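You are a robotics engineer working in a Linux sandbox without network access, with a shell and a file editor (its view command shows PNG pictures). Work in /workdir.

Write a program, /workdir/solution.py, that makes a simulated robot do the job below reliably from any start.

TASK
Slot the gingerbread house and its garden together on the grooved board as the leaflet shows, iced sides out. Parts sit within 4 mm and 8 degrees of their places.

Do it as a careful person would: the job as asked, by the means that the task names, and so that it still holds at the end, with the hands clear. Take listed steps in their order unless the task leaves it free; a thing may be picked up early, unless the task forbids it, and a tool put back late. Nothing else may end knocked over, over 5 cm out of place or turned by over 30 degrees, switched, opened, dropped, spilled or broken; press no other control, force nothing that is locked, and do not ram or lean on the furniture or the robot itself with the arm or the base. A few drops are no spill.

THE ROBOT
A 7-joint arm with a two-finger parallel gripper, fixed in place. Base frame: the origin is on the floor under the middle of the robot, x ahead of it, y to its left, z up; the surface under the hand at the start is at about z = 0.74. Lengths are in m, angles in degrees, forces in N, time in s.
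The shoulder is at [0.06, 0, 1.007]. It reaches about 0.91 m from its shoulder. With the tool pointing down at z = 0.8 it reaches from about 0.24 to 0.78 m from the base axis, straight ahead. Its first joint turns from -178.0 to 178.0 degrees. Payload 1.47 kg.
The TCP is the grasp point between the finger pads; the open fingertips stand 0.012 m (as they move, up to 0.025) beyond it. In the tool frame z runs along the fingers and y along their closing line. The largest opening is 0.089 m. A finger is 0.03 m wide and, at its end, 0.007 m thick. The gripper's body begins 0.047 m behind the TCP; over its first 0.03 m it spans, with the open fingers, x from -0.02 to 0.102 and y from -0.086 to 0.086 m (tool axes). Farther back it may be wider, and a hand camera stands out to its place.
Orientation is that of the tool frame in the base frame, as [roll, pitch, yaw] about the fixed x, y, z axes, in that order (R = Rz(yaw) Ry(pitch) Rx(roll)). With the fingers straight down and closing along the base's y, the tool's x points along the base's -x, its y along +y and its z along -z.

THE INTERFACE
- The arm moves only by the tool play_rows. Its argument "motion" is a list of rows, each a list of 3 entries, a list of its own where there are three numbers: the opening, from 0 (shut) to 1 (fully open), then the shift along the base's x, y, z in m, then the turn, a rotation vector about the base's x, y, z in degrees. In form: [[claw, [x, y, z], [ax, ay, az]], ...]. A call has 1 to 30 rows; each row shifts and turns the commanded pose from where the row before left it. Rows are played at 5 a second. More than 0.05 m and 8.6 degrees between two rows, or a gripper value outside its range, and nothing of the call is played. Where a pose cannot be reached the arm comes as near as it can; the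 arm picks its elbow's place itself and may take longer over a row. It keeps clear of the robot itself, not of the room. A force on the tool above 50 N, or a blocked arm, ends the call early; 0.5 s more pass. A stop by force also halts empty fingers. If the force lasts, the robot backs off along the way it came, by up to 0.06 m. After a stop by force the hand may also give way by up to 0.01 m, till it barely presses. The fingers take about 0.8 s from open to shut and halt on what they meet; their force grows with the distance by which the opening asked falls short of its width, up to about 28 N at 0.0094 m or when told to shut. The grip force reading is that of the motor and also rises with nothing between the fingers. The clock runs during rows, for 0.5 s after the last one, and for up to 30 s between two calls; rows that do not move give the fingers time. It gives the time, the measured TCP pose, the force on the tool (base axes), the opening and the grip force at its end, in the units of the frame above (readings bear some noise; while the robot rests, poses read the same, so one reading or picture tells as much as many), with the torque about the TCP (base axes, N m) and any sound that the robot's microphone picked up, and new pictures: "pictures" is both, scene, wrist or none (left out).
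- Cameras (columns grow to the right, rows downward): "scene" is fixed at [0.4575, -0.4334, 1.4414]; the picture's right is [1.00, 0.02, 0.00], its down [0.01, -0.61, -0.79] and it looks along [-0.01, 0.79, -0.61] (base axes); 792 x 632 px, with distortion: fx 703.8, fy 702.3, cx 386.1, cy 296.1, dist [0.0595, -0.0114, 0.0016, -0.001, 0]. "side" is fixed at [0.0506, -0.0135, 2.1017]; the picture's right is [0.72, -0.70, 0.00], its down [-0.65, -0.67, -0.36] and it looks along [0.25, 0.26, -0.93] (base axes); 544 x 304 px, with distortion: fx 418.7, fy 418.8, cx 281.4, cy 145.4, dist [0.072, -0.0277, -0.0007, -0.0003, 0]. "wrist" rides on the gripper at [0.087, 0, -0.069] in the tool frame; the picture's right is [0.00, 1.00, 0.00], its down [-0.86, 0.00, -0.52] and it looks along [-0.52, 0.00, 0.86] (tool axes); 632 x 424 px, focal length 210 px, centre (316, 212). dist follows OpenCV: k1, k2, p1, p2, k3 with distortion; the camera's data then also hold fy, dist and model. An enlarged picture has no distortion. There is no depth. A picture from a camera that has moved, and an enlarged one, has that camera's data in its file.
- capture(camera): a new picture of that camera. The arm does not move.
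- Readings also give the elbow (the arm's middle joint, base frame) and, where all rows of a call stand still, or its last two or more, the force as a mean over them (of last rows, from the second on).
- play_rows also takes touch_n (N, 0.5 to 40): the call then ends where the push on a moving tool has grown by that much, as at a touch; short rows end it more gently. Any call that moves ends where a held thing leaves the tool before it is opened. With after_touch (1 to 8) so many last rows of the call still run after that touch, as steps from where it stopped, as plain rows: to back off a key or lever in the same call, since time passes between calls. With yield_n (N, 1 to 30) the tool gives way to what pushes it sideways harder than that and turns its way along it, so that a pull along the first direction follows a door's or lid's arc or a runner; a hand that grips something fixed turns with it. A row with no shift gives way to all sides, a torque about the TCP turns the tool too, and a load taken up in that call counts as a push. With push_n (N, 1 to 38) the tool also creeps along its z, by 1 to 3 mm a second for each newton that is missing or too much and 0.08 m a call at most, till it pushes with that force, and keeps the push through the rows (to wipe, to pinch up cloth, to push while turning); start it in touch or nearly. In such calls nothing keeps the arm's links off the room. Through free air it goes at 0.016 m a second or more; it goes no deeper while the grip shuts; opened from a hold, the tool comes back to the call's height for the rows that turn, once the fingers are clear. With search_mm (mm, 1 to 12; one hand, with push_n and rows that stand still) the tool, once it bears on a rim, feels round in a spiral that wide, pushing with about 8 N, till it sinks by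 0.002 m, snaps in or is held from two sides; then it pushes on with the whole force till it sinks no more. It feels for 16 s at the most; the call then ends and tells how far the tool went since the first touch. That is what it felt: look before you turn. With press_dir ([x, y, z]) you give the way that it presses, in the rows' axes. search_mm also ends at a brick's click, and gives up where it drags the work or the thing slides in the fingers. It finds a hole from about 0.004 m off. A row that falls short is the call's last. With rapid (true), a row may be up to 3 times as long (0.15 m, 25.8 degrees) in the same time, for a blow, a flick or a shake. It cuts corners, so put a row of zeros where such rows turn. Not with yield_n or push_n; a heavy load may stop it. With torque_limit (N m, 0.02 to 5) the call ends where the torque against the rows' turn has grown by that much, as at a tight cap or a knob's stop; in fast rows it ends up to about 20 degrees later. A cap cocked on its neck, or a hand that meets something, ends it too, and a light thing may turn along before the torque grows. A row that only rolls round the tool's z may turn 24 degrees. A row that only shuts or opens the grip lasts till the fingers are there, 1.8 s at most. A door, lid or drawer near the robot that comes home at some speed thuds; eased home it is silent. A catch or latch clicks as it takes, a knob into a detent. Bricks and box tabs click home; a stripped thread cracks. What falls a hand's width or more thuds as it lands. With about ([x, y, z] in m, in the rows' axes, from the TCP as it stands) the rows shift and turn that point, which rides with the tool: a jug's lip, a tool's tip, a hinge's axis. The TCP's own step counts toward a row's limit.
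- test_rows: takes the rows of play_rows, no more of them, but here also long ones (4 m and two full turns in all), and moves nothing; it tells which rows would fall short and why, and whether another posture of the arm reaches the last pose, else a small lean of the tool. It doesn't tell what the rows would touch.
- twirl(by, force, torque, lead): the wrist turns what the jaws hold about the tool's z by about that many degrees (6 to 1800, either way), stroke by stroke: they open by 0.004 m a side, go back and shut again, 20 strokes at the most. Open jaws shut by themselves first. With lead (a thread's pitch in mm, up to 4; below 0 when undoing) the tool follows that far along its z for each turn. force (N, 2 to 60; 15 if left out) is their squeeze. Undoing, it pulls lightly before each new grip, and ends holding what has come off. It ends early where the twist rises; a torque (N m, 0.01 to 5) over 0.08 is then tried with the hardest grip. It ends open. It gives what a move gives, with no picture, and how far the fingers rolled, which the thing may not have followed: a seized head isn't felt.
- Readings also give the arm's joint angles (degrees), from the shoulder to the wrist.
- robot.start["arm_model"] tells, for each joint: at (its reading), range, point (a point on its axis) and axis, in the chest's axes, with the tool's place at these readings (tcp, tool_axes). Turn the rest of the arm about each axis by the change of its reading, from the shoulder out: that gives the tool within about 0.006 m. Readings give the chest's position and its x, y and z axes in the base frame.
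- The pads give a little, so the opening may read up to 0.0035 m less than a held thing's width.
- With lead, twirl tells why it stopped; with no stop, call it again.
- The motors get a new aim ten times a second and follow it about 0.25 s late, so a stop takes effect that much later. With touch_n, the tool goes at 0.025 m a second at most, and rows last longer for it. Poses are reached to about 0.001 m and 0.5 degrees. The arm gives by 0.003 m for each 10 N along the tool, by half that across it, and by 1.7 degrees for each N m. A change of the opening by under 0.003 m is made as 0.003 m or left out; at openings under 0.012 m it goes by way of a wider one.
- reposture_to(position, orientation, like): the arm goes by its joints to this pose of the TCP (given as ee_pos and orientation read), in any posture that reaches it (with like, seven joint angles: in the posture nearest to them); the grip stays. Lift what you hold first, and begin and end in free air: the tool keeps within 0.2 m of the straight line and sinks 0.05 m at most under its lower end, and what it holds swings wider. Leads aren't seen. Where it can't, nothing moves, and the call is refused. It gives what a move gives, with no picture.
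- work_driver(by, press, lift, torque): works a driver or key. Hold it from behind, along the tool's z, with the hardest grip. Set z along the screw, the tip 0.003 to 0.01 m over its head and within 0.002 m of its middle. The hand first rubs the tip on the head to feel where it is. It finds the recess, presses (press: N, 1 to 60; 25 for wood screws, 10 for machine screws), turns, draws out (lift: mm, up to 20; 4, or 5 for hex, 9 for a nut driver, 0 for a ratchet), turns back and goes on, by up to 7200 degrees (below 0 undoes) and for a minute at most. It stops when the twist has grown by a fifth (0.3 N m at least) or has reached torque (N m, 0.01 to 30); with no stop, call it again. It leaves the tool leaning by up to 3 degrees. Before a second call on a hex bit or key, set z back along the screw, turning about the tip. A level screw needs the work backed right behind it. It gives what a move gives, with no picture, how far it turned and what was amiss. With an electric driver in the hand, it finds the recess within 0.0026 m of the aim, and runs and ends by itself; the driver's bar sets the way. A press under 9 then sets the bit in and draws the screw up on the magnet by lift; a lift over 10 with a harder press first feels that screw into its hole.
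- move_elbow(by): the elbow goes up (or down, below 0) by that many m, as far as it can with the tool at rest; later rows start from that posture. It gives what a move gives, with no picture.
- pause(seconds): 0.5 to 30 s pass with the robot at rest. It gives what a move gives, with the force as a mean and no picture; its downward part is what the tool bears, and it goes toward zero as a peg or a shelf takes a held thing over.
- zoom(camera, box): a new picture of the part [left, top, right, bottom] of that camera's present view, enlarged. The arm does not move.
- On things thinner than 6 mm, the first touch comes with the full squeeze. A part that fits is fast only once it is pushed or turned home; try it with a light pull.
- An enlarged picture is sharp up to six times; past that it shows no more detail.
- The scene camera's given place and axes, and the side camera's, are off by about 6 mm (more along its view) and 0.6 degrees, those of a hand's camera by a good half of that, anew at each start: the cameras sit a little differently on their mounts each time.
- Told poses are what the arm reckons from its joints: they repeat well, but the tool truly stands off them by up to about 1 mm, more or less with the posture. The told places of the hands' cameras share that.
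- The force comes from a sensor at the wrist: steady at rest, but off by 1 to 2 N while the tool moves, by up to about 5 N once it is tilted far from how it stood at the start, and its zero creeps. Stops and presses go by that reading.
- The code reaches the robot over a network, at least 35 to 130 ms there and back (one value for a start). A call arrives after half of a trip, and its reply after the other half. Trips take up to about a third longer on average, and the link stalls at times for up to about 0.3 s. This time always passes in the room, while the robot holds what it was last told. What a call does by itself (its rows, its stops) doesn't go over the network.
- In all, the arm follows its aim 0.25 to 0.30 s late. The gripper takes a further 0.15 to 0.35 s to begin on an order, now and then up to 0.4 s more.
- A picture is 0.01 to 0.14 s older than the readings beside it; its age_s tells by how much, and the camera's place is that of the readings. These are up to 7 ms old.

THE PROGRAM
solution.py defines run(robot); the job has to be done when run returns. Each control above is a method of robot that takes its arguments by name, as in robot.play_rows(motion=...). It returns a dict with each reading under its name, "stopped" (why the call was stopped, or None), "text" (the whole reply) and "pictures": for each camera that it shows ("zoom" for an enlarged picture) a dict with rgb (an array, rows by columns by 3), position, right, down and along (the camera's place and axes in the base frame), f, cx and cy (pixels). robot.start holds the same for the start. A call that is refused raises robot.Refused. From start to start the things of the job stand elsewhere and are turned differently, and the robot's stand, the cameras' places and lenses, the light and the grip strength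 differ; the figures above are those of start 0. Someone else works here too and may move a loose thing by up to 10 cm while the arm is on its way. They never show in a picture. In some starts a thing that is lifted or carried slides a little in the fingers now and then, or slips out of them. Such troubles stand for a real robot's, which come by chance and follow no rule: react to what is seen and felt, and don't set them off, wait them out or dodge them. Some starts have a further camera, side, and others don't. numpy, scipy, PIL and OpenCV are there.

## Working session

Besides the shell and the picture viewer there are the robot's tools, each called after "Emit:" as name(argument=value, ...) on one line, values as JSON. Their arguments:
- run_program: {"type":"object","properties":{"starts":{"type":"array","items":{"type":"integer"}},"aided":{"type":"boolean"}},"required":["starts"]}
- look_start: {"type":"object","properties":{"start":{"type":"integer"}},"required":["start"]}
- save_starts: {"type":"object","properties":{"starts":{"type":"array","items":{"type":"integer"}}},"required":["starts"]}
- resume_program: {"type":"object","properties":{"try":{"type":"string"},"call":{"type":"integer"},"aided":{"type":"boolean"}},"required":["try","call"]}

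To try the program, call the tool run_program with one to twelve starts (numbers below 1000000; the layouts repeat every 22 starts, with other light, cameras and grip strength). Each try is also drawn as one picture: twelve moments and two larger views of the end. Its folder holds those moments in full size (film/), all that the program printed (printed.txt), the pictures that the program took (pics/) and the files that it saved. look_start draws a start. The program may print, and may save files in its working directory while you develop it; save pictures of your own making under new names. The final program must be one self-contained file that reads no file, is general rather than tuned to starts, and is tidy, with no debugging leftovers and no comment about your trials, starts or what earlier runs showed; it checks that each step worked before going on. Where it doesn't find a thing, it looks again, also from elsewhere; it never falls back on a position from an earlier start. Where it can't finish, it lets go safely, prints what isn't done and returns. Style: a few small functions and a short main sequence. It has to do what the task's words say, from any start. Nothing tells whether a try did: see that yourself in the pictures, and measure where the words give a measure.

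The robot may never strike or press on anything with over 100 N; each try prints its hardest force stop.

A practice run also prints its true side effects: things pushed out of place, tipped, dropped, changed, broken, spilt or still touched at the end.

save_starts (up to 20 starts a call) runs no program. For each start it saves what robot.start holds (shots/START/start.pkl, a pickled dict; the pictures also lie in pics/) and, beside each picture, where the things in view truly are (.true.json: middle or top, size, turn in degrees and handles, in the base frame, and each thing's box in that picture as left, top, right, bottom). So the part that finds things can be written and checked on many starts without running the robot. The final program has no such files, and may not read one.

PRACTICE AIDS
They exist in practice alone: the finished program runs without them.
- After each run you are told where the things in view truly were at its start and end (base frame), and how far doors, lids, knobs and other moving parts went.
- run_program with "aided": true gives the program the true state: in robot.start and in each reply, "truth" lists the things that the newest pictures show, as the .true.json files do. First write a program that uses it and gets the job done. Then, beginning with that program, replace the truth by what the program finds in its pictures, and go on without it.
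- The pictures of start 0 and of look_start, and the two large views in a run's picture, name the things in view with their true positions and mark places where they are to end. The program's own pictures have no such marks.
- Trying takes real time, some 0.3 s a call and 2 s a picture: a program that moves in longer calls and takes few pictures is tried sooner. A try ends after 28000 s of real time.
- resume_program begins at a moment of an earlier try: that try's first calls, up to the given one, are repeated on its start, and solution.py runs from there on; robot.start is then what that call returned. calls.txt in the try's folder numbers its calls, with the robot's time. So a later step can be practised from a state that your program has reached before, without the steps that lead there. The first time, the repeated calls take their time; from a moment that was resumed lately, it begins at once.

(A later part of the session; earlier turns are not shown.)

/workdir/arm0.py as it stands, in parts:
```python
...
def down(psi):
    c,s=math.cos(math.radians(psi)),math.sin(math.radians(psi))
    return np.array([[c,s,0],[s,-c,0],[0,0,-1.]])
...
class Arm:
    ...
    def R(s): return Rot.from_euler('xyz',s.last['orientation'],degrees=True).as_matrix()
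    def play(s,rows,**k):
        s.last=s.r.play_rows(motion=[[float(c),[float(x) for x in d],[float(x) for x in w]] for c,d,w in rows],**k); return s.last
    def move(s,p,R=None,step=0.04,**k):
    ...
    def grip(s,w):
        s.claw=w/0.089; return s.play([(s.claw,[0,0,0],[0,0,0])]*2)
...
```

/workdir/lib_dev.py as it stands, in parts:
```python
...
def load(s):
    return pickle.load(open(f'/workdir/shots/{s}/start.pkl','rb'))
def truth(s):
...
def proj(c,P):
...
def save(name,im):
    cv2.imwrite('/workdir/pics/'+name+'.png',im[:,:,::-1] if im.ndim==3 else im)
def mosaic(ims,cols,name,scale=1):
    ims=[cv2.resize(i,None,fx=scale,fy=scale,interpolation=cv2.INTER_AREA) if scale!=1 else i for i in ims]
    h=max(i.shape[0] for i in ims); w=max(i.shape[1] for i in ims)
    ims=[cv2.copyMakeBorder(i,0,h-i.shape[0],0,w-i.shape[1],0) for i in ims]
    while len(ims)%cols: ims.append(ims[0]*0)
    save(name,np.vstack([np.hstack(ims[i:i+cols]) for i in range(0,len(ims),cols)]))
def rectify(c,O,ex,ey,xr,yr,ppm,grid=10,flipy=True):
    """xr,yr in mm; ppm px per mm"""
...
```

Emit:
run_program(starts=[3])

```text
start 3: the program ran to its end; ended at 43 s after 36 calls; force stops 0; side effects: none; picture: runs/006_start3/film.png
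truly, at the start (base frame, m): grooved board middle [0.48, -0.044, 0.749], turned -60.0 degrees; gingerbread fence middle [0.338, 0.25, 0.767], turned -91.0 degrees; gingerbread dog middle [0.394, 0.248, 0.778], turned -91.0 degrees; gingerbread wall middle [0.45, 0.248, 0.787], turned -91.0 degrees; gingerbread roof middle [0.507, 0.247, 0.79], turned -91.0 degrees; gingerbread door gable middle [0.563, 0.246, 0.815], turned -91.0 degrees; gingerbread fence middle [0.349, -0.402, 0.767], turned -71.0 degrees; gingerbread short tree middle [0.399, -0.384, 0.781], turned -71.0 degrees; gingerbread tall tree middle [0.45, -0.367, 0.797], turned -71.0 degrees; gingerbread wall middle [0.5, -0.35, 0.787], turned -71.0 degrees; gingerbread roof middle [0.55, -0.333, 0.79], turned -71.0 degrees; gingerbread window gable middle [0.6, -0.315, 0.815], turned -71.0 degrees; gingerbread chimney middle [0.358, 0.394, 0.762], turned -114.0 degrees; cooling rack middle [0.45, 0.248, 0.75], turned -91.0 degrees; leaflet middle [0.81, 0.032, 0.873], turned -81.0 degrees
truly, at the end (base frame, m): grooved board middle [0.48, -0.044, 0.749], turned -60.0 degrees; gingerbread fence middle [0.338, 0.25, 0.767], turned -91.0 degrees; gingerbread dog middle [0.394, 0.248, 0.778], turned -91.0 degrees; gingerbread wall middle [0.45, 0.248, 0.787], turned -91.0 degrees; gingerbread roof middle [0.507, 0.247, 0.79], turned -91.0 degrees; gingerbread door gable middle [0.443, -0.014, 0.817], turned -60.0 degrees; gingerbread fence middle [0.349, -0.402, 0.767], turned -71.0 degrees; gingerbread short tree middle [0.399, -0.384, 0.781], turned -71.0 degrees; gingerbread tall tree middle [0.45, -0.367, 0.797], turned -71.0 degrees; gingerbread wall middle [0.5, -0.35, 0.787], turned -71.0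 degrees; gingerbread roof middle [0.55, -0.333, 0.79], turned -71.0 degrees; gingerbread window gable middle [0.6, -0.315, 0.815], turned -71.0 degrees; gingerbread chimney middle [0.358, 0.394, 0.762], turned -114.0 degrees; cooling rack middle [0.45, 0.248, 0.75], turned -91.0 degrees; leaflet middle [0.81, 0.032, 0.873], turned -81.0 degrees; cooling rack middle [0.475, -0.359, 0.75], turned -71.0 degrees
-0.1, -0.2]
mean force: [-0.01, -0.19, -0.22]
moment: [0.03, 0.01, 0.01]
width: 0.0056
grasp_force: 27.5
joint angles: [75.1, 36.4, -59.6, 101.4, 35.0, 62.6, 95.0]
elbow: [0.1539, 0.1769, 1.227]
joints allow a turn about the tool's z of: [90.0, -290.0]
chest position: [0.0, -0.0, 1.0069]
chest axes: [[1.0, 0.0, 0.0], [0.0, 1.0, 0.0], [0.0, 0.0, 1.0]]
 still 21.9 err [-0.4  0.4 -1.1] [-0.01 -0.4  -0.4 ] [-0.1, -0.2, -0.2] [0.05, 0.01, 0.02] 0.0056 26.3 None
lift 23.7 err [ 0.7 -0.2  1.1] [ 0.1 -0.   0.1] [0.0, -0.4, -0.3] [0.06, 0.01, 0.01] 0.0056 26.5 None
lift 26.4  [-0.4, -0.4, -0.8] [0.05, -0.06, 0.01] 0.0051 27.5 None
go 32.6 err [ 0.5 -1.1  0. ] [ 0.12  0.19 -0.08] [-0.4, -0.6, -0.6] [0.09, -0.06, 0.01] 0.0051 26.9 None
 still 33.6 err [ 0.2 -0.8 -0.2] [0.12 0.19 0.02] [-0.4, -0.6, -0.7] [0.09, -0.05, 0.01] 0.0051 26.9 None
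 fix 34.5 err [ 0.3  0.1 -0.2] [ 0.12  0.19 -0.08] [-0.3, -0.4, -0.7] [0.07, -0.05, 0.01] 0.0051 26.8 None
 still 35.5 err [ 0.3  0.1 -0.2] [0.12 0.19 0.02] [-0.3, -0.4, -0.7] [0.06, -0.04, 0.01] 0.0051 26.3 None
 fix 36.4 err [-0.8  0.4 -0.2] [-0.48 -0.16  0.02] [0.3, -0.5, -0.4] [0.07, 0.05, 0.01] 0.0051 26.6 None
move off 0.0074 stopped in row 1: the force on the tool changed by as much as was asked; the commanded pose now lies on the row's line, as far along as the tool got [67.5, -26.9, -67.0, 140.3, -30.5, 54.8, 81.8]
seat 38.0 err [-0.1 -0.5  4.4] [ 0.1  -0.17  0.02] [0.3, -0.7, 0.7] [0.13, 0.1, 0.02] 0.0051 26.9 stopped in row 1: the force on the tool changed by as much as was asked; the commanded pose now lies on the row's line, as far along as the tool got
time_s: 38.0
ee_pos: [0.4434, -0.0142, 0.8894]
orientation: [-179.8, 0.0, -60.1]
wrist_force: [0.3, -0.7, 0.7]
moment: [0.13, 0.1, 0.02]
width: 0.0051
grasp_force: 26.9
joint angles: [67.5, -26.9, -67.0, 140.3, -30.5, 54.8, 81.8]
elbow: [0.0609, -0.1239, 1.278]
joints allow a turn about the tool's z of: [110.0, -290.0]
chest position: [0.0, -0.0, 1.0069]
chest axes: [[1.0, 0.0, 0.0], [0.0, 1.0, 0.0], [0.0, 0.0, 1.0]]
stopped in row 1: the force on the tool changed by as much as was asked; the commanded pose now lies on the row's line, as far along as the tool got
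 still 39.3 err [-0.2 -0.5  4.4] [ 0.1  -0.17  0.02] [0.3, -0.7, 0.2] [0.09, 0.11, 0.02] 0.0051 26.8 None
open 40.7 err [-0.2 -0.5  4.4] [ 0.1  -0.17  0.02] [0.3, -0.3, -0.1] [0.04, 0.05, 0.01] 0.016 0.1 None
 still 42.0 err [-0.2 -0.5  4.4] [ 0.1  -0.17  0.02] [0.4, -0.4, 0.0] [0.06, 0.06, 0.0] 0.016 0.0 None
```

```bash
cd /workdir; head -12 runs/006_start3/printed.txt; cat runs/006_start3/calls.txt | cut -c1-200 | sed -n 25,36p; python3 - <<'EOF'
from lib_dev import *
L=pickle.load(open('runs/006_start3/log.pkl','rb'))
print([(i,c['tag']) for i,c in enumerate(L)])
mosaic([cv2.resize(L[i]['rgb'],None,fx=632/L[i]['rgb'].shape[1],fy=632/L[i]['rgb'].shape[1]) for i in (0,1,2,3,5,7)],3,'a')
EOF
```

```text
go 11.2 err [-0.2  0.8  0.2] [0.1 0.1 0.1] [-0.1, -0.4, -0.2] [0.07, -0.01, 0.01] 0.0296 0.0 None
 still 12.2 err [-0.2  0.7  0.5] [ 0.1 -0.   0.1] [0.1, -0.7, -0.3] [0.09, 0.01, 0.01] 0.0296 0.0 None
 fix 13.1 err [-0.5 -0.3  0.6] [ 0.1 -0.   0.1] [-0.1, -0.1, -0.2] [0.02, -0.01, 0.02] 0.0296 0.0 None
 still 14.1 err [-0.5 -0.3  0.7] [ 0.1 -0.   0.1] [0.0, -0.1, -0.1] [0.01, 0.0, 0.02] 0.0296 0.0 None
 fix 15.0 err [ 0.9  0.1 -0.6] [-0.4   0.21  0.1 ] [0.1, -0.1, 0.1] [0.02, 0.02, 0.0] 0.0296 0.0 None
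down 17.3 err [-0.5 -0.4  0.1] [0.1 0.1 0.1] [0.0, -0.3, 0.1] [0.05, 0.01, 0.01] 0.0296 0.1 None
 still 18.4 err [-0.5 -0.4  0.4] [0.1 0.1 0.1] [0.2, -0.2, 0.2] [0.03, 0.03, 0.01] 0.0296 0.0 None
fix 19.2 err [-0.3  0.3 -0.9] [-0.01 -0.4  -0.4 ] [0.0, -0.2, -0.3] [0.02, 0.0, 0.0] 0.0296 0.1 None
grip 20.9 err [-0.5  0.3 -1.1] [-0.01 -0.4  -0.4 ] [0.0, -0.1, -0.2] [0.03, 0.01, 0.01] 0.0056 27.5 None
time_s: 20.9
ee_pos: [0.5624, 0.2458, 0.8819]
orientation: [-179.6, 0.0, -91.5]
25 34.5 s play_rows
26 35.5 s play_rows
27 36.4 s play_rows
28 36.5 s capture
29 36.6 s zoom
30 38.0 s play_rows
31 39.3 s play_rows
32 40.7 s play_rows
33 42.0 s play_rows
34 43.0 s play_rows
35 43.1 s zoom
36 43.3 s zoom
[(0, 'hover'), (1, 'held0'), (2, 'held1'), (3, 'show'), (4, 'pre'), (5, 'pre'), (6, 'after'), (7, 'after')]
```

View /workdir/pics/a.png

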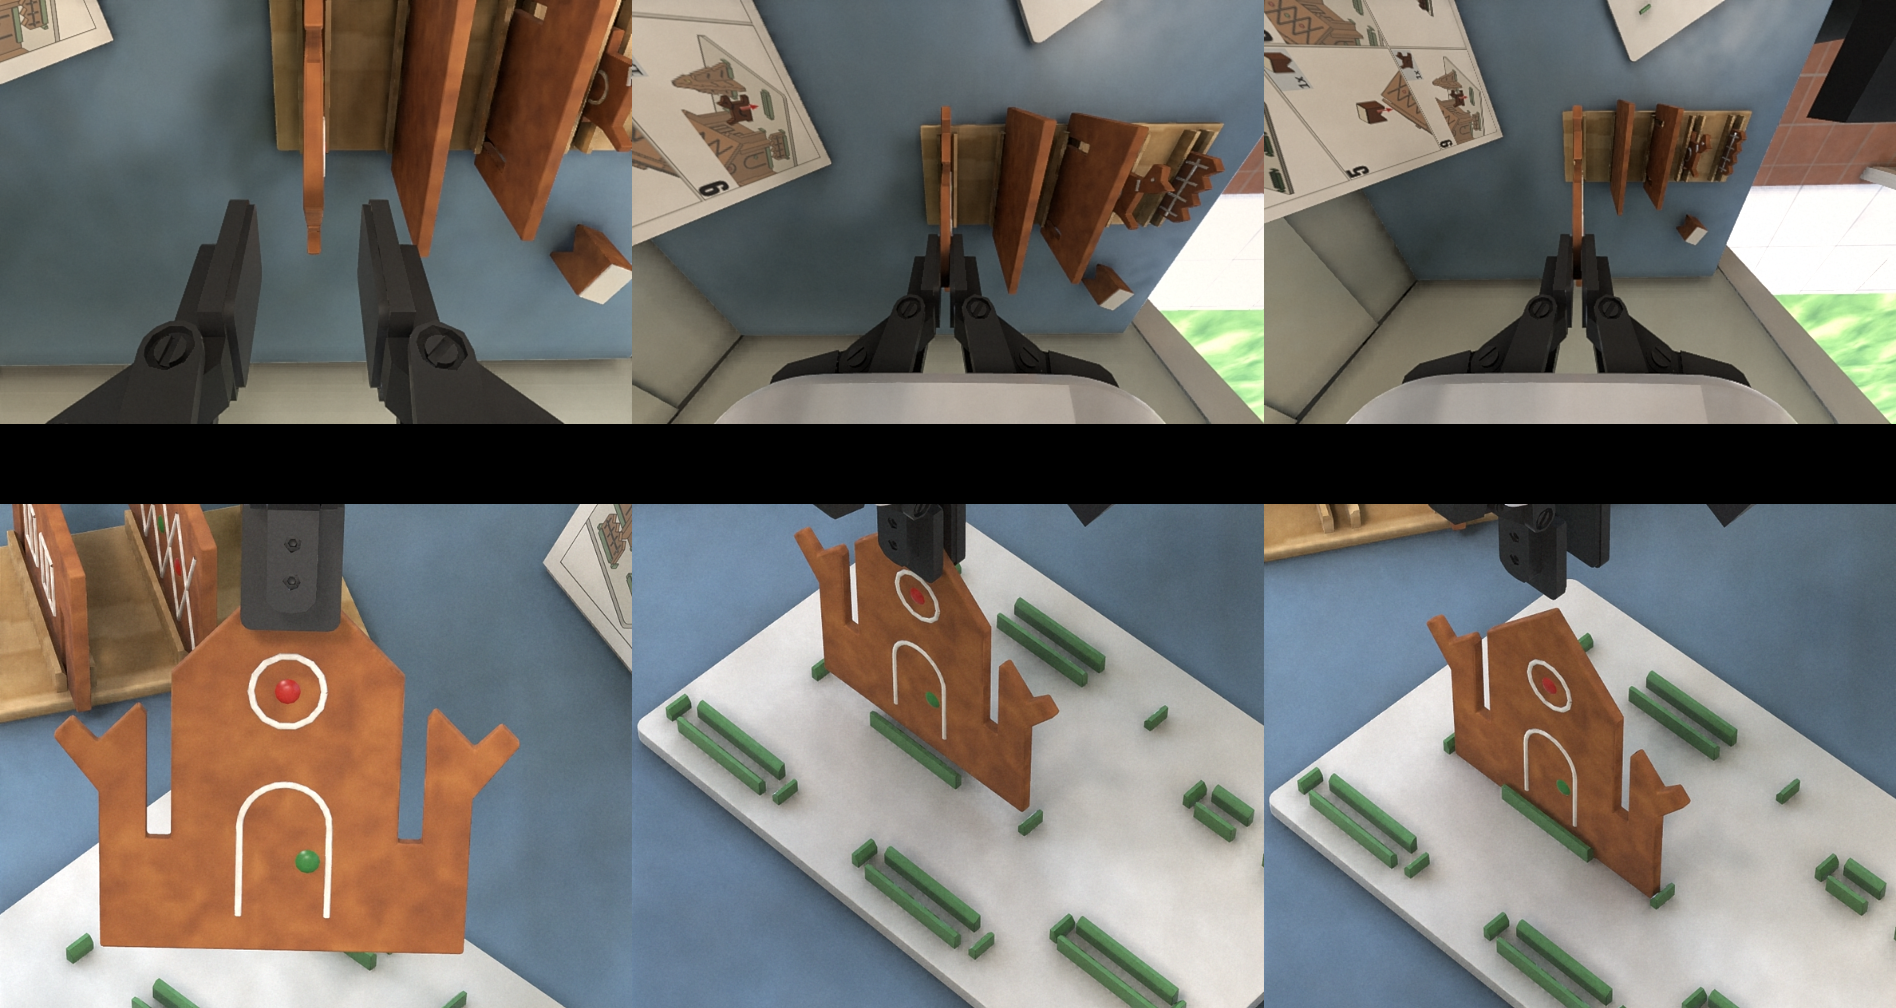

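```bash
cd /workdir; python3 - <<'EOF'
from fitdev import *
L=pickle.load(open('runs/006_start3/log.pkl','rb'))
c=L[3]; R=c['R']; 
O=c['p']+R[:,2]*0.135+R[:,1]*0.0035
save('a',rectify(c,O,R[:,0],-R[:,2],(-95,85),(-15,145),7,10))
EOF
cat > main.py <<'EOF'
def run(robot):
    a=Arm(robot)
    a.grip(0.03)
    a.move([0.5,-0.1,0.95],down(-60))
    p0=np.array([0.5,-0.1,0.95]); R0=down(-60)
    st={'p':p0.copy(),'R':R0.copy()}
    def step(d,w=(0,0,0),n=1,pad=0,**k):
        d=np.array(d)*1e-3; w=np.array(w,float)
        a.play([(a.claw,d/n,w/n)]*n+[(a.claw,[0,0,0],[0,0,0])]*pad,**k)
        st['p']+=d; st['R']=Rot.from_rotvec(w,degrees=True).as_matrix()@st['R']
        print('%-22s %-18s n%d p%d %s t%.1f'%(np.round(d*1e3,2),np.round(w,2),n,pad,'T' if k else ' ',a.last['time_s']),'err',np.round((a.p-st['p'])*1e3,1),np.round(Rot.from_matrix(a.R@st['R'].T).as_rotvec(degrees=True),1),a.last['joint angles'],a.last['wrist_force'])
    step((0,0,0)); step((0,0,0),pad=2)
    for i in range(4): step((0.3,0,0))
    for i in range(4): step((-0.3,0,0))
    for i in range(3): step((0,1,0))
    for i in range(3): step((0,-1,0))
    for i in range(3): step((0,0,0),(0.2,0,0))
    for i in range(3): step((0,0,0),(-0.2,0,0))
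    for i in range(2):
        step((0,0,-10)); step((0,0,0)); step((0,0,10)); step((0,0,0))
    for i in range(3): step((0,0,-5),touch_n=3)
    step((0,0,15),n=4,pad=2)
    step((0,0,-15),n=10)
    step((50,0,0),n=2); step((0,0,0)); step((0,0,-10),n=3)
    step((0,50,0),n=2,pad=2); step((0,0,0)); step((0,0,-10),n=3)
    step((-50,-50,20),(0,0,40),n=6,pad=2); step((0,0,0)); step((0,0,-10),n=3); step((0,0,-10),n=3,touch_n=3)
EOF
cat arm0.py main.py > solution.py
```

```text
(no output)
```

Emit:
run_program(starts=[3])

```text
start 3: the program ran to its end; ended at 54 s after 47 calls; force stops 0; side effects: none; picture: runs/007_start3/film.png
truly, at the start (base frame, m): grooved board middle [0.48, -0.044, 0.749], turned -60.0 degrees; gingerbread fence middle [0.338, 0.25, 0.767], turned -91.0 degrees; gingerbread dog middle [0.394, 0.248, 0.778], turned -91.0 degrees; gingerbread wall middle [0.45, 0.248, 0.787], turned -91.0 degrees; gingerbread roof middle [0.507, 0.247, 0.79], turned -91.0 degrees; gingerbread door gable middle [0.563, 0.246, 0.815], turned -91.0 degrees; gingerbread fence middle [0.349, -0.402, 0.767], turned -71.0 degrees; gingerbread short tree middle [0.399, -0.384, 0.781], turned -71.0 degrees; gingerbread tall tree middle [0.45, -0.367, 0.797], turned -71.0 degrees; gingerbread wall middle [0.5, -0.35, 0.787], turned -71.0 degrees; gingerbread roof middle [0.55, -0.333, 0.79], turned -71.0 degrees; gingerbread window gable middle [0.6, -0.315, 0.815], turned -71.0 degrees; gingerbread chimney middle [0.358, 0.394, 0.762], turned -114.0 degrees; cooling rack middle [0.45, 0.248, 0.75], turned -91.0 degrees; leaflet middle [0.81, 0.032, 0.873], turned -81.0 degrees
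truly, at the end (base frame, m): grooved board middle [0.48, -0.044, 0.749], turned -60.0 degrees; gingerbread fence middle [0.338, 0.25, 0.767], turned -91.0 degrees; gingerbread dog middle [0.394, 0.248, 0.778], turned -91.0 degrees; gingerbread wall middle [0.45, 0.248, 0.787], turned -91.0 degrees; gingerbread roof middle [0.507, 0.247, 0.79], turned -91.0 degrees; gingerbread door gable middle [0.563, 0.246, 0.815], turned -91.0 degrees; gingerbread fence middle [0.349, -0.402, 0.767], turned -71.0 degrees; gingerbread short tree middle [0.399, -0.384, 0.781], turned -71.0 degrees; gingerbread tall tree middle [0.45, -0.367, 0.797], turned -71.0 degrees; gingerbread wall middle [0.5, -0.35, 0.787], turned -71.0 degrees; gingerbread roof middle [0.55, -0.333, 0.79], turned -71.0 degrees; gingerbread window gable middle [0.6, -0.315, 0.815], turned -71.0 degrees; gingerbread chimney middle [0.358, 0.394, 0.762], turned -114.0 degrees; cooling rack middle [0.475, -0.359, 0.75], turned -71.0 degrees; leaflet middle [0.81, 0.032, 0.873], turned -81.0 degrees; cooling rack middle [0.45, 0.248, 0.75], turned -91.0 degrees
, -2.9, 59.9, 49.2] [0.1, -0.2, 0.1]
[0. 0. 0.]             [0. 0. 0.]         n1 p0   t34.5 err [-1.3 -1.3 -1.4] [0.3 0.2 0.1] [36.3, -3.5, -48.6, 122.7, -2.8, 59.9, 49.1] [0.2, -0.4, 0.1]
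[ 0.  0. -5.]          [0. 0. 0.]         n1 p0 T t35.4 err [-0.8 -1.3 -1.3] [0.3 0.2 0.1] [36.2, -3.0, -48.7, 123.1, -2.4, 59.1, 48.8] [-0.1, -0.3, -0.1]
[ 0.  0. -5.]          [0. 0. 0.]         n1 p0 T t36.2 err [-1.6 -1.  -1.6] [0.2 0.2 0. ] [36.1, -2.6, -48.7, 123.7, -2.1, 58.3, 48.6] [0.1, -0.3, 0.5]
[ 0.  0. -5.]          [0. 0. 0.]         n1 p0 T t37.1 err [-1.  -1.2 -0.6] [0.3 0.2 0.1] [36.1, -2.1, -48.7, 124.1, -1.7, 57.5, 48.3] [0.0, -0.3, 0.2]
[ 0.  0. 15.]          [0. 0. 0.]         n4 p2   t38.9 err [-1.4 -1.4 -1.1] [0.3 0.2 0.1] [35.9, -3.6, -48.2, 122.6, -2.8, 59.9, 49.1] [0.0, -0.2, -0.1]
[  0.   0. -15.]       [0. 0. 0.]         n10 p0   t41.6 err [-0.8 -1.7 -1.3] [0.3 0.2 0.1] [35.7, -1.9, -48.4, 124.1, -1.5, 57.4, 48.1] [-0.1, -0.2, 0.4]
[50.  0.  0.]          [0. 0. 0.]         n2 p0   t42.7 err [-0.6 -1.6 -1.3] [0.3 0.3 0. ] [37.5, 12.4, -52.6, 112.9, 11.5, 60.3, 39.8] [0.2, -0.4, 0.2]
[0. 0. 0.]             [0. 0. 0.]         n1 p0   t43.5 err [-0.8 -1.1 -1.3] [0.3 0.2 0.1] [37.6, 12.1, -52.5, 113.1, 11.3, 60.1, 39.9] [-0.1, -0.2, 0.2]
[  0.   0. -10.]       [0. 0. 0.]         n3 p0   t44.8 err [-0.4 -1.4 -0.5] [0.3 0.2 0.1] [37.1, 13.0, -52.1, 113.9, 12.2, 58.8, 39.2] [0.1, -0.2, 0.3]
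[ 0. 50.  0.]          [0. 0. 0.]         n2 p2   t46.2 err [-0.9 -1.5 -0.7] [0.3 0.2 0.1] [41.9, 10.4, -50.3, 115.9, 9.7, 58.0, 46.7] [-0.3, -0.4, 0.2]
[0. 0. 0.]             [0. 0. 0.]         n1 p0   t47.1 err [-0.8 -1.6 -0.8] [0.3 0.2 0.1] [41.8, 10.4, -50.3, 115.9, 9.7, 58.0, 46.7] [-0.1, -0.3, 0.2]
[  0.   0. -10.]       [0. 0. 0.]         n3 p0   t48.3 err [-0.8 -2.1 -0.8] [0.2 0.2 0.1] [41.3, 11.4, -49.9, 116.6, 10.7, 56.6, 46.0] [0.3, 0.1, 0.2]
[-50. -50.  20.]       [ 0.  0. 40.]      n6 p2   t50.5 err [-0.6 -0.7 -0.8] [-0.   0.  -0.3] [37.6, -2.3, -50.0, 124.2, -2.0, 57.3, 8.9] [-0.1, -0.1, -0.1]
[0. 0. 0.]             [0. 0. 0.]         n1 p0   t51.4 err [-0.5 -0.7 -0.9] [-0.   0.  -0.3] [37.6, -2.3, -50.0, 124.2, -2.0, 57.3, 8.9] [0.0, -0.1, -0.1]
[  0.   0. -10.]       [0. 0. 0.]         n3 p0   t52.6 err [-0.3 -0.8 -0.9] [ 0.1  0.1 -0.3] [37.4, -1.1, -50.1, 125.1, -1.0, 55.6, 8.1] [0.2, -0.5, 0.1]
[  0.   0. -10.]       [0. 0. 0.]         n3 p0 T t53.9 err [-0.8 -1.2 -1. ] [ 0.   0.1 -0.3] [37.2, -0.1, -50.1, 126.1, 0.0, 54.0, 7.4] [0.1, -0.4, 0.5]
```

View /workdir/pics/a.png

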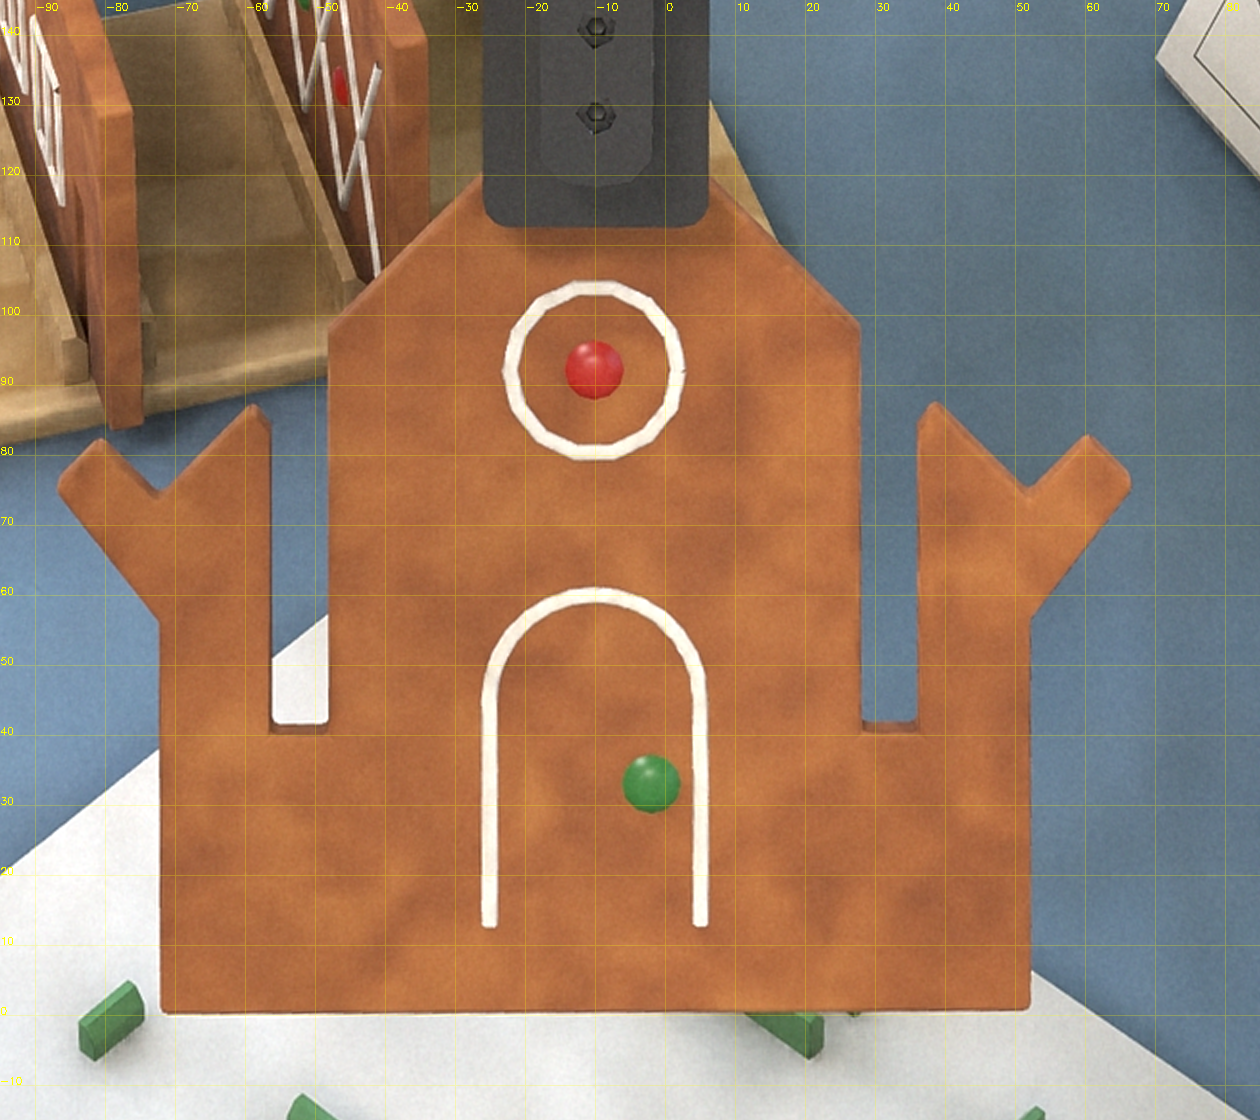

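```bash
cd /workdir; cat runs/007_start3/printed.txt
```

```text
[0. 0. 0.]             [0. 0. 0.]         n1 p0   t9.4 err [-1.2 -0.7 -0.9] [0.3 0.2 0.1] [37.0, -3.7, -49.2, 122.7, -3.0, 60.0, 49.3] [-0.5, -0.4, -0.2]
[0. 0. 0.]             [0. 0. 0.]         n1 p2   t10.6 err [-1.2 -0.8 -0.9] [0.3 0.2 0.1] [37.0, -3.6, -49.2, 122.6, -3.0, 60.0, 49.3] [-0.5, -0.2, -0.1]
[0.3 0.  0. ]          [0. 0. 0.]         n1 p0   t11.5 err [-0.5 -1.1 -1.1] [0.3 0.1 0. ] [37.0, -3.3, -49.2, 122.4, -2.7, 60.0, 49.1] [-0.2, -0.2, 0.0]
[0.3 0.  0. ]          [0. 0. 0.]         n1 p0   t12.3 err [-0.8 -1.  -1.1] [0.3 0.2 0.1] [37.0, -3.4, -49.2, 122.4, -2.7, 60.0, 49.1] [-0.3, -0.3, 0.0]
[0.3 0.  0. ]          [0. 0. 0.]         n1 p0   t13.2 err [-1.2 -1.1 -1.1] [0.3 0.2 0.1] [37.0, -3.4, -49.2, 122.4, -2.7, 60.0, 49.1] [-0.3, -0.3, 0.0]
[0.3 0.  0. ]          [0. 0. 0.]         n1 p0   t14.0 err [-1.4 -1.  -1.1] [0.3 0.2 0.1] [37.0, -3.4, -49.2, 122.4, -2.7, 60.0, 49.1] [-0.2, -0.4, 0.1]
[-0.3  0.   0. ]       [0. 0. 0.]         n1 p0   t14.9 err [-1.1 -1.  -1.1] [0.3 0.2 0.1] [37.0, -3.4, -49.2, 122.4, -2.7, 60.0, 49.1] [-0.2, -0.3, -0.1]
[-0.3  0.   0. ]       [0. 0. 0.]         n1 p0   t15.7 err [-0.8 -1.  -1.1] [0.3 0.2 0.1] [37.0, -3.4, -49.2, 122.4, -2.7, 60.0, 49.1] [-0.2, -0.3, 0.0]
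[-0.3  0.   0. ]       [0. 0. 0.]         n1 p0   t16.6 err [-0.6 -1.  -1.1] [0.3 0.2 0.1] [37.0, -3.4, -49.2, 122.4, -2.7, 60.0, 49.1] [-0.3, -0.3, 0.1]
[-0.3  0.   0. ]       [0. 0. 0.]         n1 p0   t17.5 err [-0.3 -1.  -1.1] [0.3 0.2 0.1] [37.0, -3.4, -49.2, 122.4, -2.7, 60.0, 49.1] [-0.3, -0.3, 0.0]
[0. 1. 0.]             [0. 0. 0.]         n1 p0   t18.3 err [-1.2 -1.7 -1.1] [0.3 0.2 0.1] [37.0, -3.7, -49.2, 122.7, -3.0, 60.0, 49.3] [-0.1, -0.1, 0.1]
[0. 1. 0.]             [0. 0. 0.]         n1 p0   t19.2 err [-0.9 -1.7 -1. ] [0.3 0.2 0.1] [37.0, -3.6, -49.1, 122.6, -2.9, 60.0, 49.4] [-0.1, -0.4, 0.4]
[0. 1. 0.]             [0. 0. 0.]         n1 p0   t20.0 err [-0.5 -1.8 -1. ] [0.3 0.2 0.1] [37.1, -3.6, -49.0, 122.6, -2.9, 60.0, 49.5] [-0.2, -0.4, 0.2]
[ 0. -1.  0.]          [0. 0. 0.]         n1 p0   t20.9 err [-0.6 -0.9 -1. ] [0.3 0.2 0.1] [37.1, -3.6, -49.0, 122.6, -2.9, 60.0, 49.5] [-0.1, -0.3, 0.3]
[ 0. -1.  0.]          [0. 0. 0.]         n1 p0   t21.7 err [-0.9 -1.6 -1. ] [0.3 0.1 0. ] [36.9, -3.6, -49.1, 122.7, -2.9, 60.0, 49.3] [-0.2, -0.4, 0.0]
[ 0. -1.  0.]          [0. 0. 0.]         n1 p0   t22.6 err [-1.5 -1.5 -0.9] [0.3 0.2 0.1] [36.9, -3.6, -49.1, 122.7, -3.0, 60.0, 49.2] [-0.6, -0.6, -0.2]
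[0. 0. 0.]             [0.2 0.  0. ]      n1 p0   t23.4 err [-1.6 -1.5 -0.8] [0.1 0.2 0.1] [36.9, -3.7, -49.1, 122.7, -3.0, 60.0, 49.2] [-0.6, -0.6, 0.0]
[0. 0. 0.]             [0.2 0.  0. ]      n1 p0   t24.2 err [-1.6 -1.5 -0.8] [-0.1  0.1  0.1] [36.9, -3.7, -49.1, 122.7, -3.0, 60.0, 49.2] [-0.7, -0.5, 0.0]
[0. 0. 0.]             [0.2 0.  0. ]      n1 p0   t25.1 err [-1.5 -1.3 -0.8] [ 0.1 -0.  -0. ] [36.8, -3.7, -49.3, 122.7, -2.4, 59.9, 48.8] [-0.4, -0.6, 0.0]
[0. 0. 0.]             [-0.2  0.   0. ]   n1 p0   t26.0 err [-1.4 -1.1 -0.8] [0.3 0.  0.1] [36.8, -3.7, -49.3, 122.7, -2.4, 59.9, 48.8] [-0.4, -0.6, 0.1]
[0. 0. 0.]             [-0.2  0.   0. ]   n1 p0   t26.8 err [-1.4 -1.  -0.8] [0.1 0.2 0.1] [36.9, -3.6, -49.1, 122.7, -3.0, 60.0, 49.3] [-0.3, -0.6, 0.1]
[0. 0. 0.]             [-0.2  0.   0. ]   n1 p0   t27.7 err [-1.4 -1.  -0.8] [0.3 0.2 0.1] [36.8, -3.6, -49.1, 122.7, -3.0, 60.0, 49.3] [-0.3, -0.5, 0.0]
[  0.   0. -10.]       [0. 0. 0.]         n1 p0   t28.5 err [-1.2 -2.  -1.3] [0.2 0.2 0. ] [36.6, -2.6, -49.3, 123.6, -2.1, 58.3, 48.5] [-0.1, 0.1, 0.1]
[0. 0. 0.]             [0. 0. 0.]         n1 p0   t29.4 err [-1.  -1.7 -1.1] [0.3 0.2 0.1] [36.6, -2.6, -49.2, 123.6, -2.1, 58.3, 48.5] [-0.2, -0.1, 0.3]
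[ 0.  0. 10.]          [0. 0. 0.]         n1 p0   t30.2 err [-0.8 -1.5 -0.6] [0.3 0.2 0.1] [36.6, -3.6, -48.8, 122.6, -2.9, 60.0, 49.2] [0.3, -1.0, 0.0]
[0. 0. 0.]             [0. 0. 0.]         n1 p0   t31.1 err [-0.9 -1.6 -0.9] [0.3 0.2 0.1] [36.6, -3.6, -48.9, 122.6, -2.9, 60.0, 49.1] [0.2, -0.9, 0.0]
[  0.   0. -10.]       [0. 0. 0.]         n1 p0   t31.9 err [-1.  -1.6 -1.8] [0.2 0.2 0. ] [36.4, -2.5, -49.0, 123.6, -2.0, 58.3, 48.5] [-0.4, 0.0, 0.0]
[0. 0. 0.]             [0. 0. 0.]         n1 p0   t32.8 err [-0.7 -1.7 -1.3] [0.3 0.2 0.1] [36.4, -2.5, -48.9, 123.6, -2.0, 58.3, 48.5] [0.0, 0.0, 0.0]
[ 0.  0. 10.]          [0. 0. 0.]         n1 p0   t33.7 err [-1.3 -1.3 -1.3] [ 0.3  0.2 -0. ] [36.3, -3.6, -48.6, 122.7, -2.9, 59.9, 49.2] [0.1, -0.2, 0.1]
[0. 0. 0.]             [0. 0. 0.]         n1 p0   t34.5 err [-1.3 -1.3 -1.4] [0.3 0.2 0.1] [36.3, -3.5, -48.6, 122.7, -2.8, 59.9, 49.1] [0.2, -0.4, 0.1]
[ 0.  0. -5.]          [0. 0. 0.]         n1 p0 T t35.4 err [-0.8 -1.3 -1.3] [0.3 0.2 0.1] [36.2, -3.0, -48.7, 123.1, -2.4, 59.1, 48.8] [-0.1, -0.3, -0.1]
[ 0.  0. -5.]          [0. 0. 0.]         n1 p0 T t36.2 err [-1.6 -1.  -1.6] [0.2 0.2 0. ] [36.1, -2.6, -48.7, 123.7, -2.1, 58.3, 48.6] [0.1, -0.3, 0.5]
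[ 0.  0. -5.]          [0. 0. 0.]         n1 p0 T t37.1 err [-1.  -1.2 -0.6] [0.3 0.2 0.1] [36.1, -2.1, -48.7, 124.1, -1.7, 57.5, 48.3] [0.0, -0.3, 0.2]
[ 0.  0. 15.]          [0. 0. 0.]         n4 p2   t38.9 err [-1.4 -1.4 -1.1] [0.3 0.2 0.1] [35.9, -3.6, -48.2, 122.6, -2.8, 59.9, 49.1] [0.0, -0.2, -0.1]
[  0.   0. -15.]       [0. 0. 0.]         n10 p0   t41.6 err [-0.8 -1.7 -1.3] [0.3 0.2 0.1] [35.7, -1.9, -48.4, 124.1, -1.5, 57.4, 48.1] [-0.1, -0.2, 0.4]
[50.  0.  0.]          [0. 0. 0.]         n2 p0   t42.7 err [-0.6 -1.6 -1.3] [0.3 0.3 0. ] [37.5, 12.4, -52.6, 112.9, 11.5, 60.3, 39.8] [0.2, -0.4, 0.2]
[0. 0. 0.]             [0. 0. 0.]         n1 p0   t43.5 err [-0.8 -1.1 -1.3] [0.3 0.2 0.1] [37.6, 12.1, -52.5, 113.1, 11.3, 60.1, 39.9] [-0.1, -0.2, 0.2]
[  0.   0. -10.]       [0. 0. 0.]         n3 p0   t44.8 err [-0.4 -1.4 -0.5] [0.3 0.2 0.1] [37.1, 13.0, -52.1, 113.9, 12.2, 58.8, 39.2] [0.1, -0.2, 0.3]
[ 0. 50.  0.]          [0. 0. 0.]         n2 p2   t46.2 err [-0.9 -1.5 -0.7] [0.3 0.2 0.1] [41.9, 10.4, -50.3, 115.9, 9.7, 58.0, 46.7] [-0.3, -0.4, 0.2]
[0. 0. 0.]             [0. 0. 0.]         n1 p0   t47.1 err [-0.8 -1.6 -0.8] [0.3 0.2 0.1] [41.8, 10.4, -50.3, 115.9, 9.7, 58.0, 46.7] [-0.1, -0.3, 0.2]
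[  0.   0. -10.]       [0. 0. 0.]         n3 p0   t48.3 err [-0.8 -2.1 -0.8] [0.2 0.2 0.1] [41.3, 11.4, -49.9, 116.6, 10.7, 56.6, 46.0] [0.3, 0.1, 0.2]
[-50. -50.  20.]       [ 0.  0. 40.]      n6 p2   t50.5 err [-0.6 -0.7 -0.8] [-0.   0.  -0.3] [37.6, -2.3, -50.0, 124.2, -2.0, 57.3, 8.9] [-0.1, -0.1, -0.1]
[0. 0. 0.]             [0. 0. 0.]         n1 p0   t51.4 err [-0.5 -0.7 -0.9] [-0.   0.  -0.3] [37.6, -2.3, -50.0, 124.2, -2.0, 57.3, 8.9] [0.0, -0.1, -0.1]
[  0.   0. -10.]       [0. 0. 0.]         n3 p0   t52.6 err [-0.3 -0.8 -0.9] [ 0.1  0.1 -0.3] [37.4, -1.1, -50.1, 125.1, -1.0, 55.6, 8.1] [0.2, -0.5, 0.1]
[  0.   0. -10.]       [0. 0. 0.]         n3 p0 T t53.9 err [-0.8 -1.2 -1. ] [ 0.   0.1 -0.3] [37.2, -0.1, -50.1, 126.1, 0.0, 54.0, 7.4] [0.1, -0.4, 0.5]
```

```bash
cd /workdir; python3 - <<'EOF'
from lib_dev import *
ims=[]
for s in range(11):
    d=load(s); tr=truth(s)
    ims.append(d['pictures']['wrist']['rgb'])
    def P(t,x,y,z):
        a=np.radians(t['yaw']); c=t['centre']; return [c[0]+x*np.cos(a)-y*np.sin(a),c[1]+x*np.sin(a)+y*np.cos(a),z]
    b=[t for t in tr if t['name']=='grooved board'][0]; w=[t for t in tr if t['name']=='gingerbread wall']; f=[t for t in tr if t['name']=='gingerbread fence']
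    for cam in ('wrist','scene'):
        c=d['pictures'][cam]; im=c['rgb'].astype(float); out=''
        def col(p,r=3,pick=None):
            u,v=np.round(proj(c,p)).astype(int)
            if not(r<=u<im.shape[1]-r and r<=v<im.shape[0]-r): return '      -        '
            q=im[v-r:v+r+1,u-r:u+r+1].reshape(-1,3)+4
            if pick=='g': q=q[np.argsort(q[:,1]**2/q[:,0]/q[:,2])[-12:]]
            if pick=='b': q=q[np.argsort(q[:,0]/q[:,1])[-12:]]
            q=np.median(q,0); return '%5.2f %5.2f %3d'%(np.log(q[0]/q[1]),np.log(q[2]/q[1]),q[1])
        print(s,cam[0],'W',col(P(b,0.05,0,0.75)),'|G',col(P(b,-0.045,-0.017,0.755),7,'g'),'|T',col(P(b,0,0.125,0.74)),'|B',col(P(w[0],0,0,0.815),5,'b'),'|Wd',col(P(f[0],0,0.028,0.748),2), '|body', np.round(np.median(im[405:420,280:350].reshape(-1,3),0)) if cam=='wrist' else '')
mosaic(ims,4,'a',0.75)
EOF
```

```text
0 w W  0.02 -0.04 188 |G -0.31 -0.51  58 |T -0.20  0.10 130 |B       -         |Wd       -         |body [174. 180. 177.]
0 s W  0.01 -0.03 183 |G -0.44 -0.53  51 |T -0.21  0.12 129 |B  0.53 -0.55  65 |Wd  0.45 -0.49  57 |body 
1 w W -0.01 -0.08 219 |G -0.49 -0.76  55 |T -0.20  0.07 121 |B  0.50 -0.66  53 |Wd  0.18 -0.42  94 |body [161. 188. 184.]
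1 s W  0.05 -0.11 202 |G -0.24 -0.46 100 |T -0.13  0.03 112 |B  0.55 -0.61  42 |Wd  0.26 -0.50  76 |body 
2 w W -0.03 -0.04 242 |G -0.11 -0.03  50 |T -0.24  0.14 143 |B  0.47 -0.48  85 |Wd  0.16 -0.30 118 |body [195. 228. 233.]
2 s W  0.02 -0.06 191 |G -0.34 -0.44  84 |T -0.19  0.11 111 |B  0.82 -0.55  46 |Wd  0.33 -0.44  70 |body 
3 w W  0.03 -0.07 172 |G -0.28 -0.39 100 |T -0.16  0.09  93 |B  0.53 -0.50  76 |Wd  0.24 -0.40 119 |body [210. 203. 198.]
3 s W  0.00 -0.01 203 |G -0.36 -0.35 108 |T -0.18  0.13 114 |B  0.47 -0.41 102 |Wd  0.22 -0.34 133 |body 
4 w W  0.03 -0.07 237 |G -0.43 -0.44  72 |T  0.41 -0.43  98 |B  0.48 -0.49  89 |Wd  0.19 -0.32 119 |body [189. 196. 202.]
4 s W  0.01 -0.08 188 |G -0.38 -0.53  80 |T -0.19  0.09 104 |B  0.50 -0.47  57 |Wd  0.21 -0.43  92 |body 
5 w W  0.03 -0.09 199 |G -0.35 -0.54  68 |T -0.16  0.08 111 |B       -         |Wd       -         |body [146. 154. 151.]
5 s W  0.05 -0.08 197 |G -0.31 -0.51  85 |T -0.15  0.09 101 |B  0.48 -0.50  65 |Wd  0.26 -0.39  78 |body 
6 w W  0.05 -0.08 225 |G -0.38 -0.53  92 |T -0.17  0.11 131 |B       -         |Wd       -         |body [156. 143. 129.]
6 s W -0.02 -0.03 179 |G -0.34 -0.36  63 |T -0.21  0.16  88 |B  0.38 -0.33  80 |Wd -0.03  0.03 235 |body 
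7 w W -0.01 -0.03 177 |G -0.44 -0.39  82 |T -0.20  0.16 112 |B  0.51 -0.50  75 |Wd  0.22 -0.34 115 |body [187. 194. 193.]
7 s W  0.02 -0.03 185 |G -0.32 -0.36 101 |T -0.17  0.14 122 |B  0.55 -0.52  79 |Wd  0.46 -0.47  90 |body 
8 w W  0.03 -0.07 196 |G -0.25 -0.39  92 |T -0.17  0.10 127 |B       -         |Wd  0.18 -0.36  82 |body [146. 145. 139.]
8 s W  0.06 -0.06 181 |G -0.28 -0.44  89 |T -0.11  0.11 114 |B  0.51 -0.48  64 |Wd  0.19 -0.33  79 |body 
9 w W -0.02 -0.03 189 |G -0.26 -0.41  63 |T -0.23  0.16 108 |B  0.81 -0.45  48 |Wd  0.18 -0.34  98 |body [163. 160. 150.]
9 s W  0.01 -0.03 186 |G -0.35 -0.46  69 |T -0.21  0.15 104 |B  0.52 -0.49  64 |Wd  0.18 -0.30 100 |body 
10 w W  0.01 -0.03 233 |G -0.35 -0.36 107 |T -0.17  0.14 120 |B       -         |Wd       -         |body [171. 177. 183.]
10 s W -0.01 -0.03 199 |G -0.37 -0.33 104 |T -0.20  0.12  98 |B  0.46 -0.45  79 |Wd  0.17 -0.33 135 |body 
```

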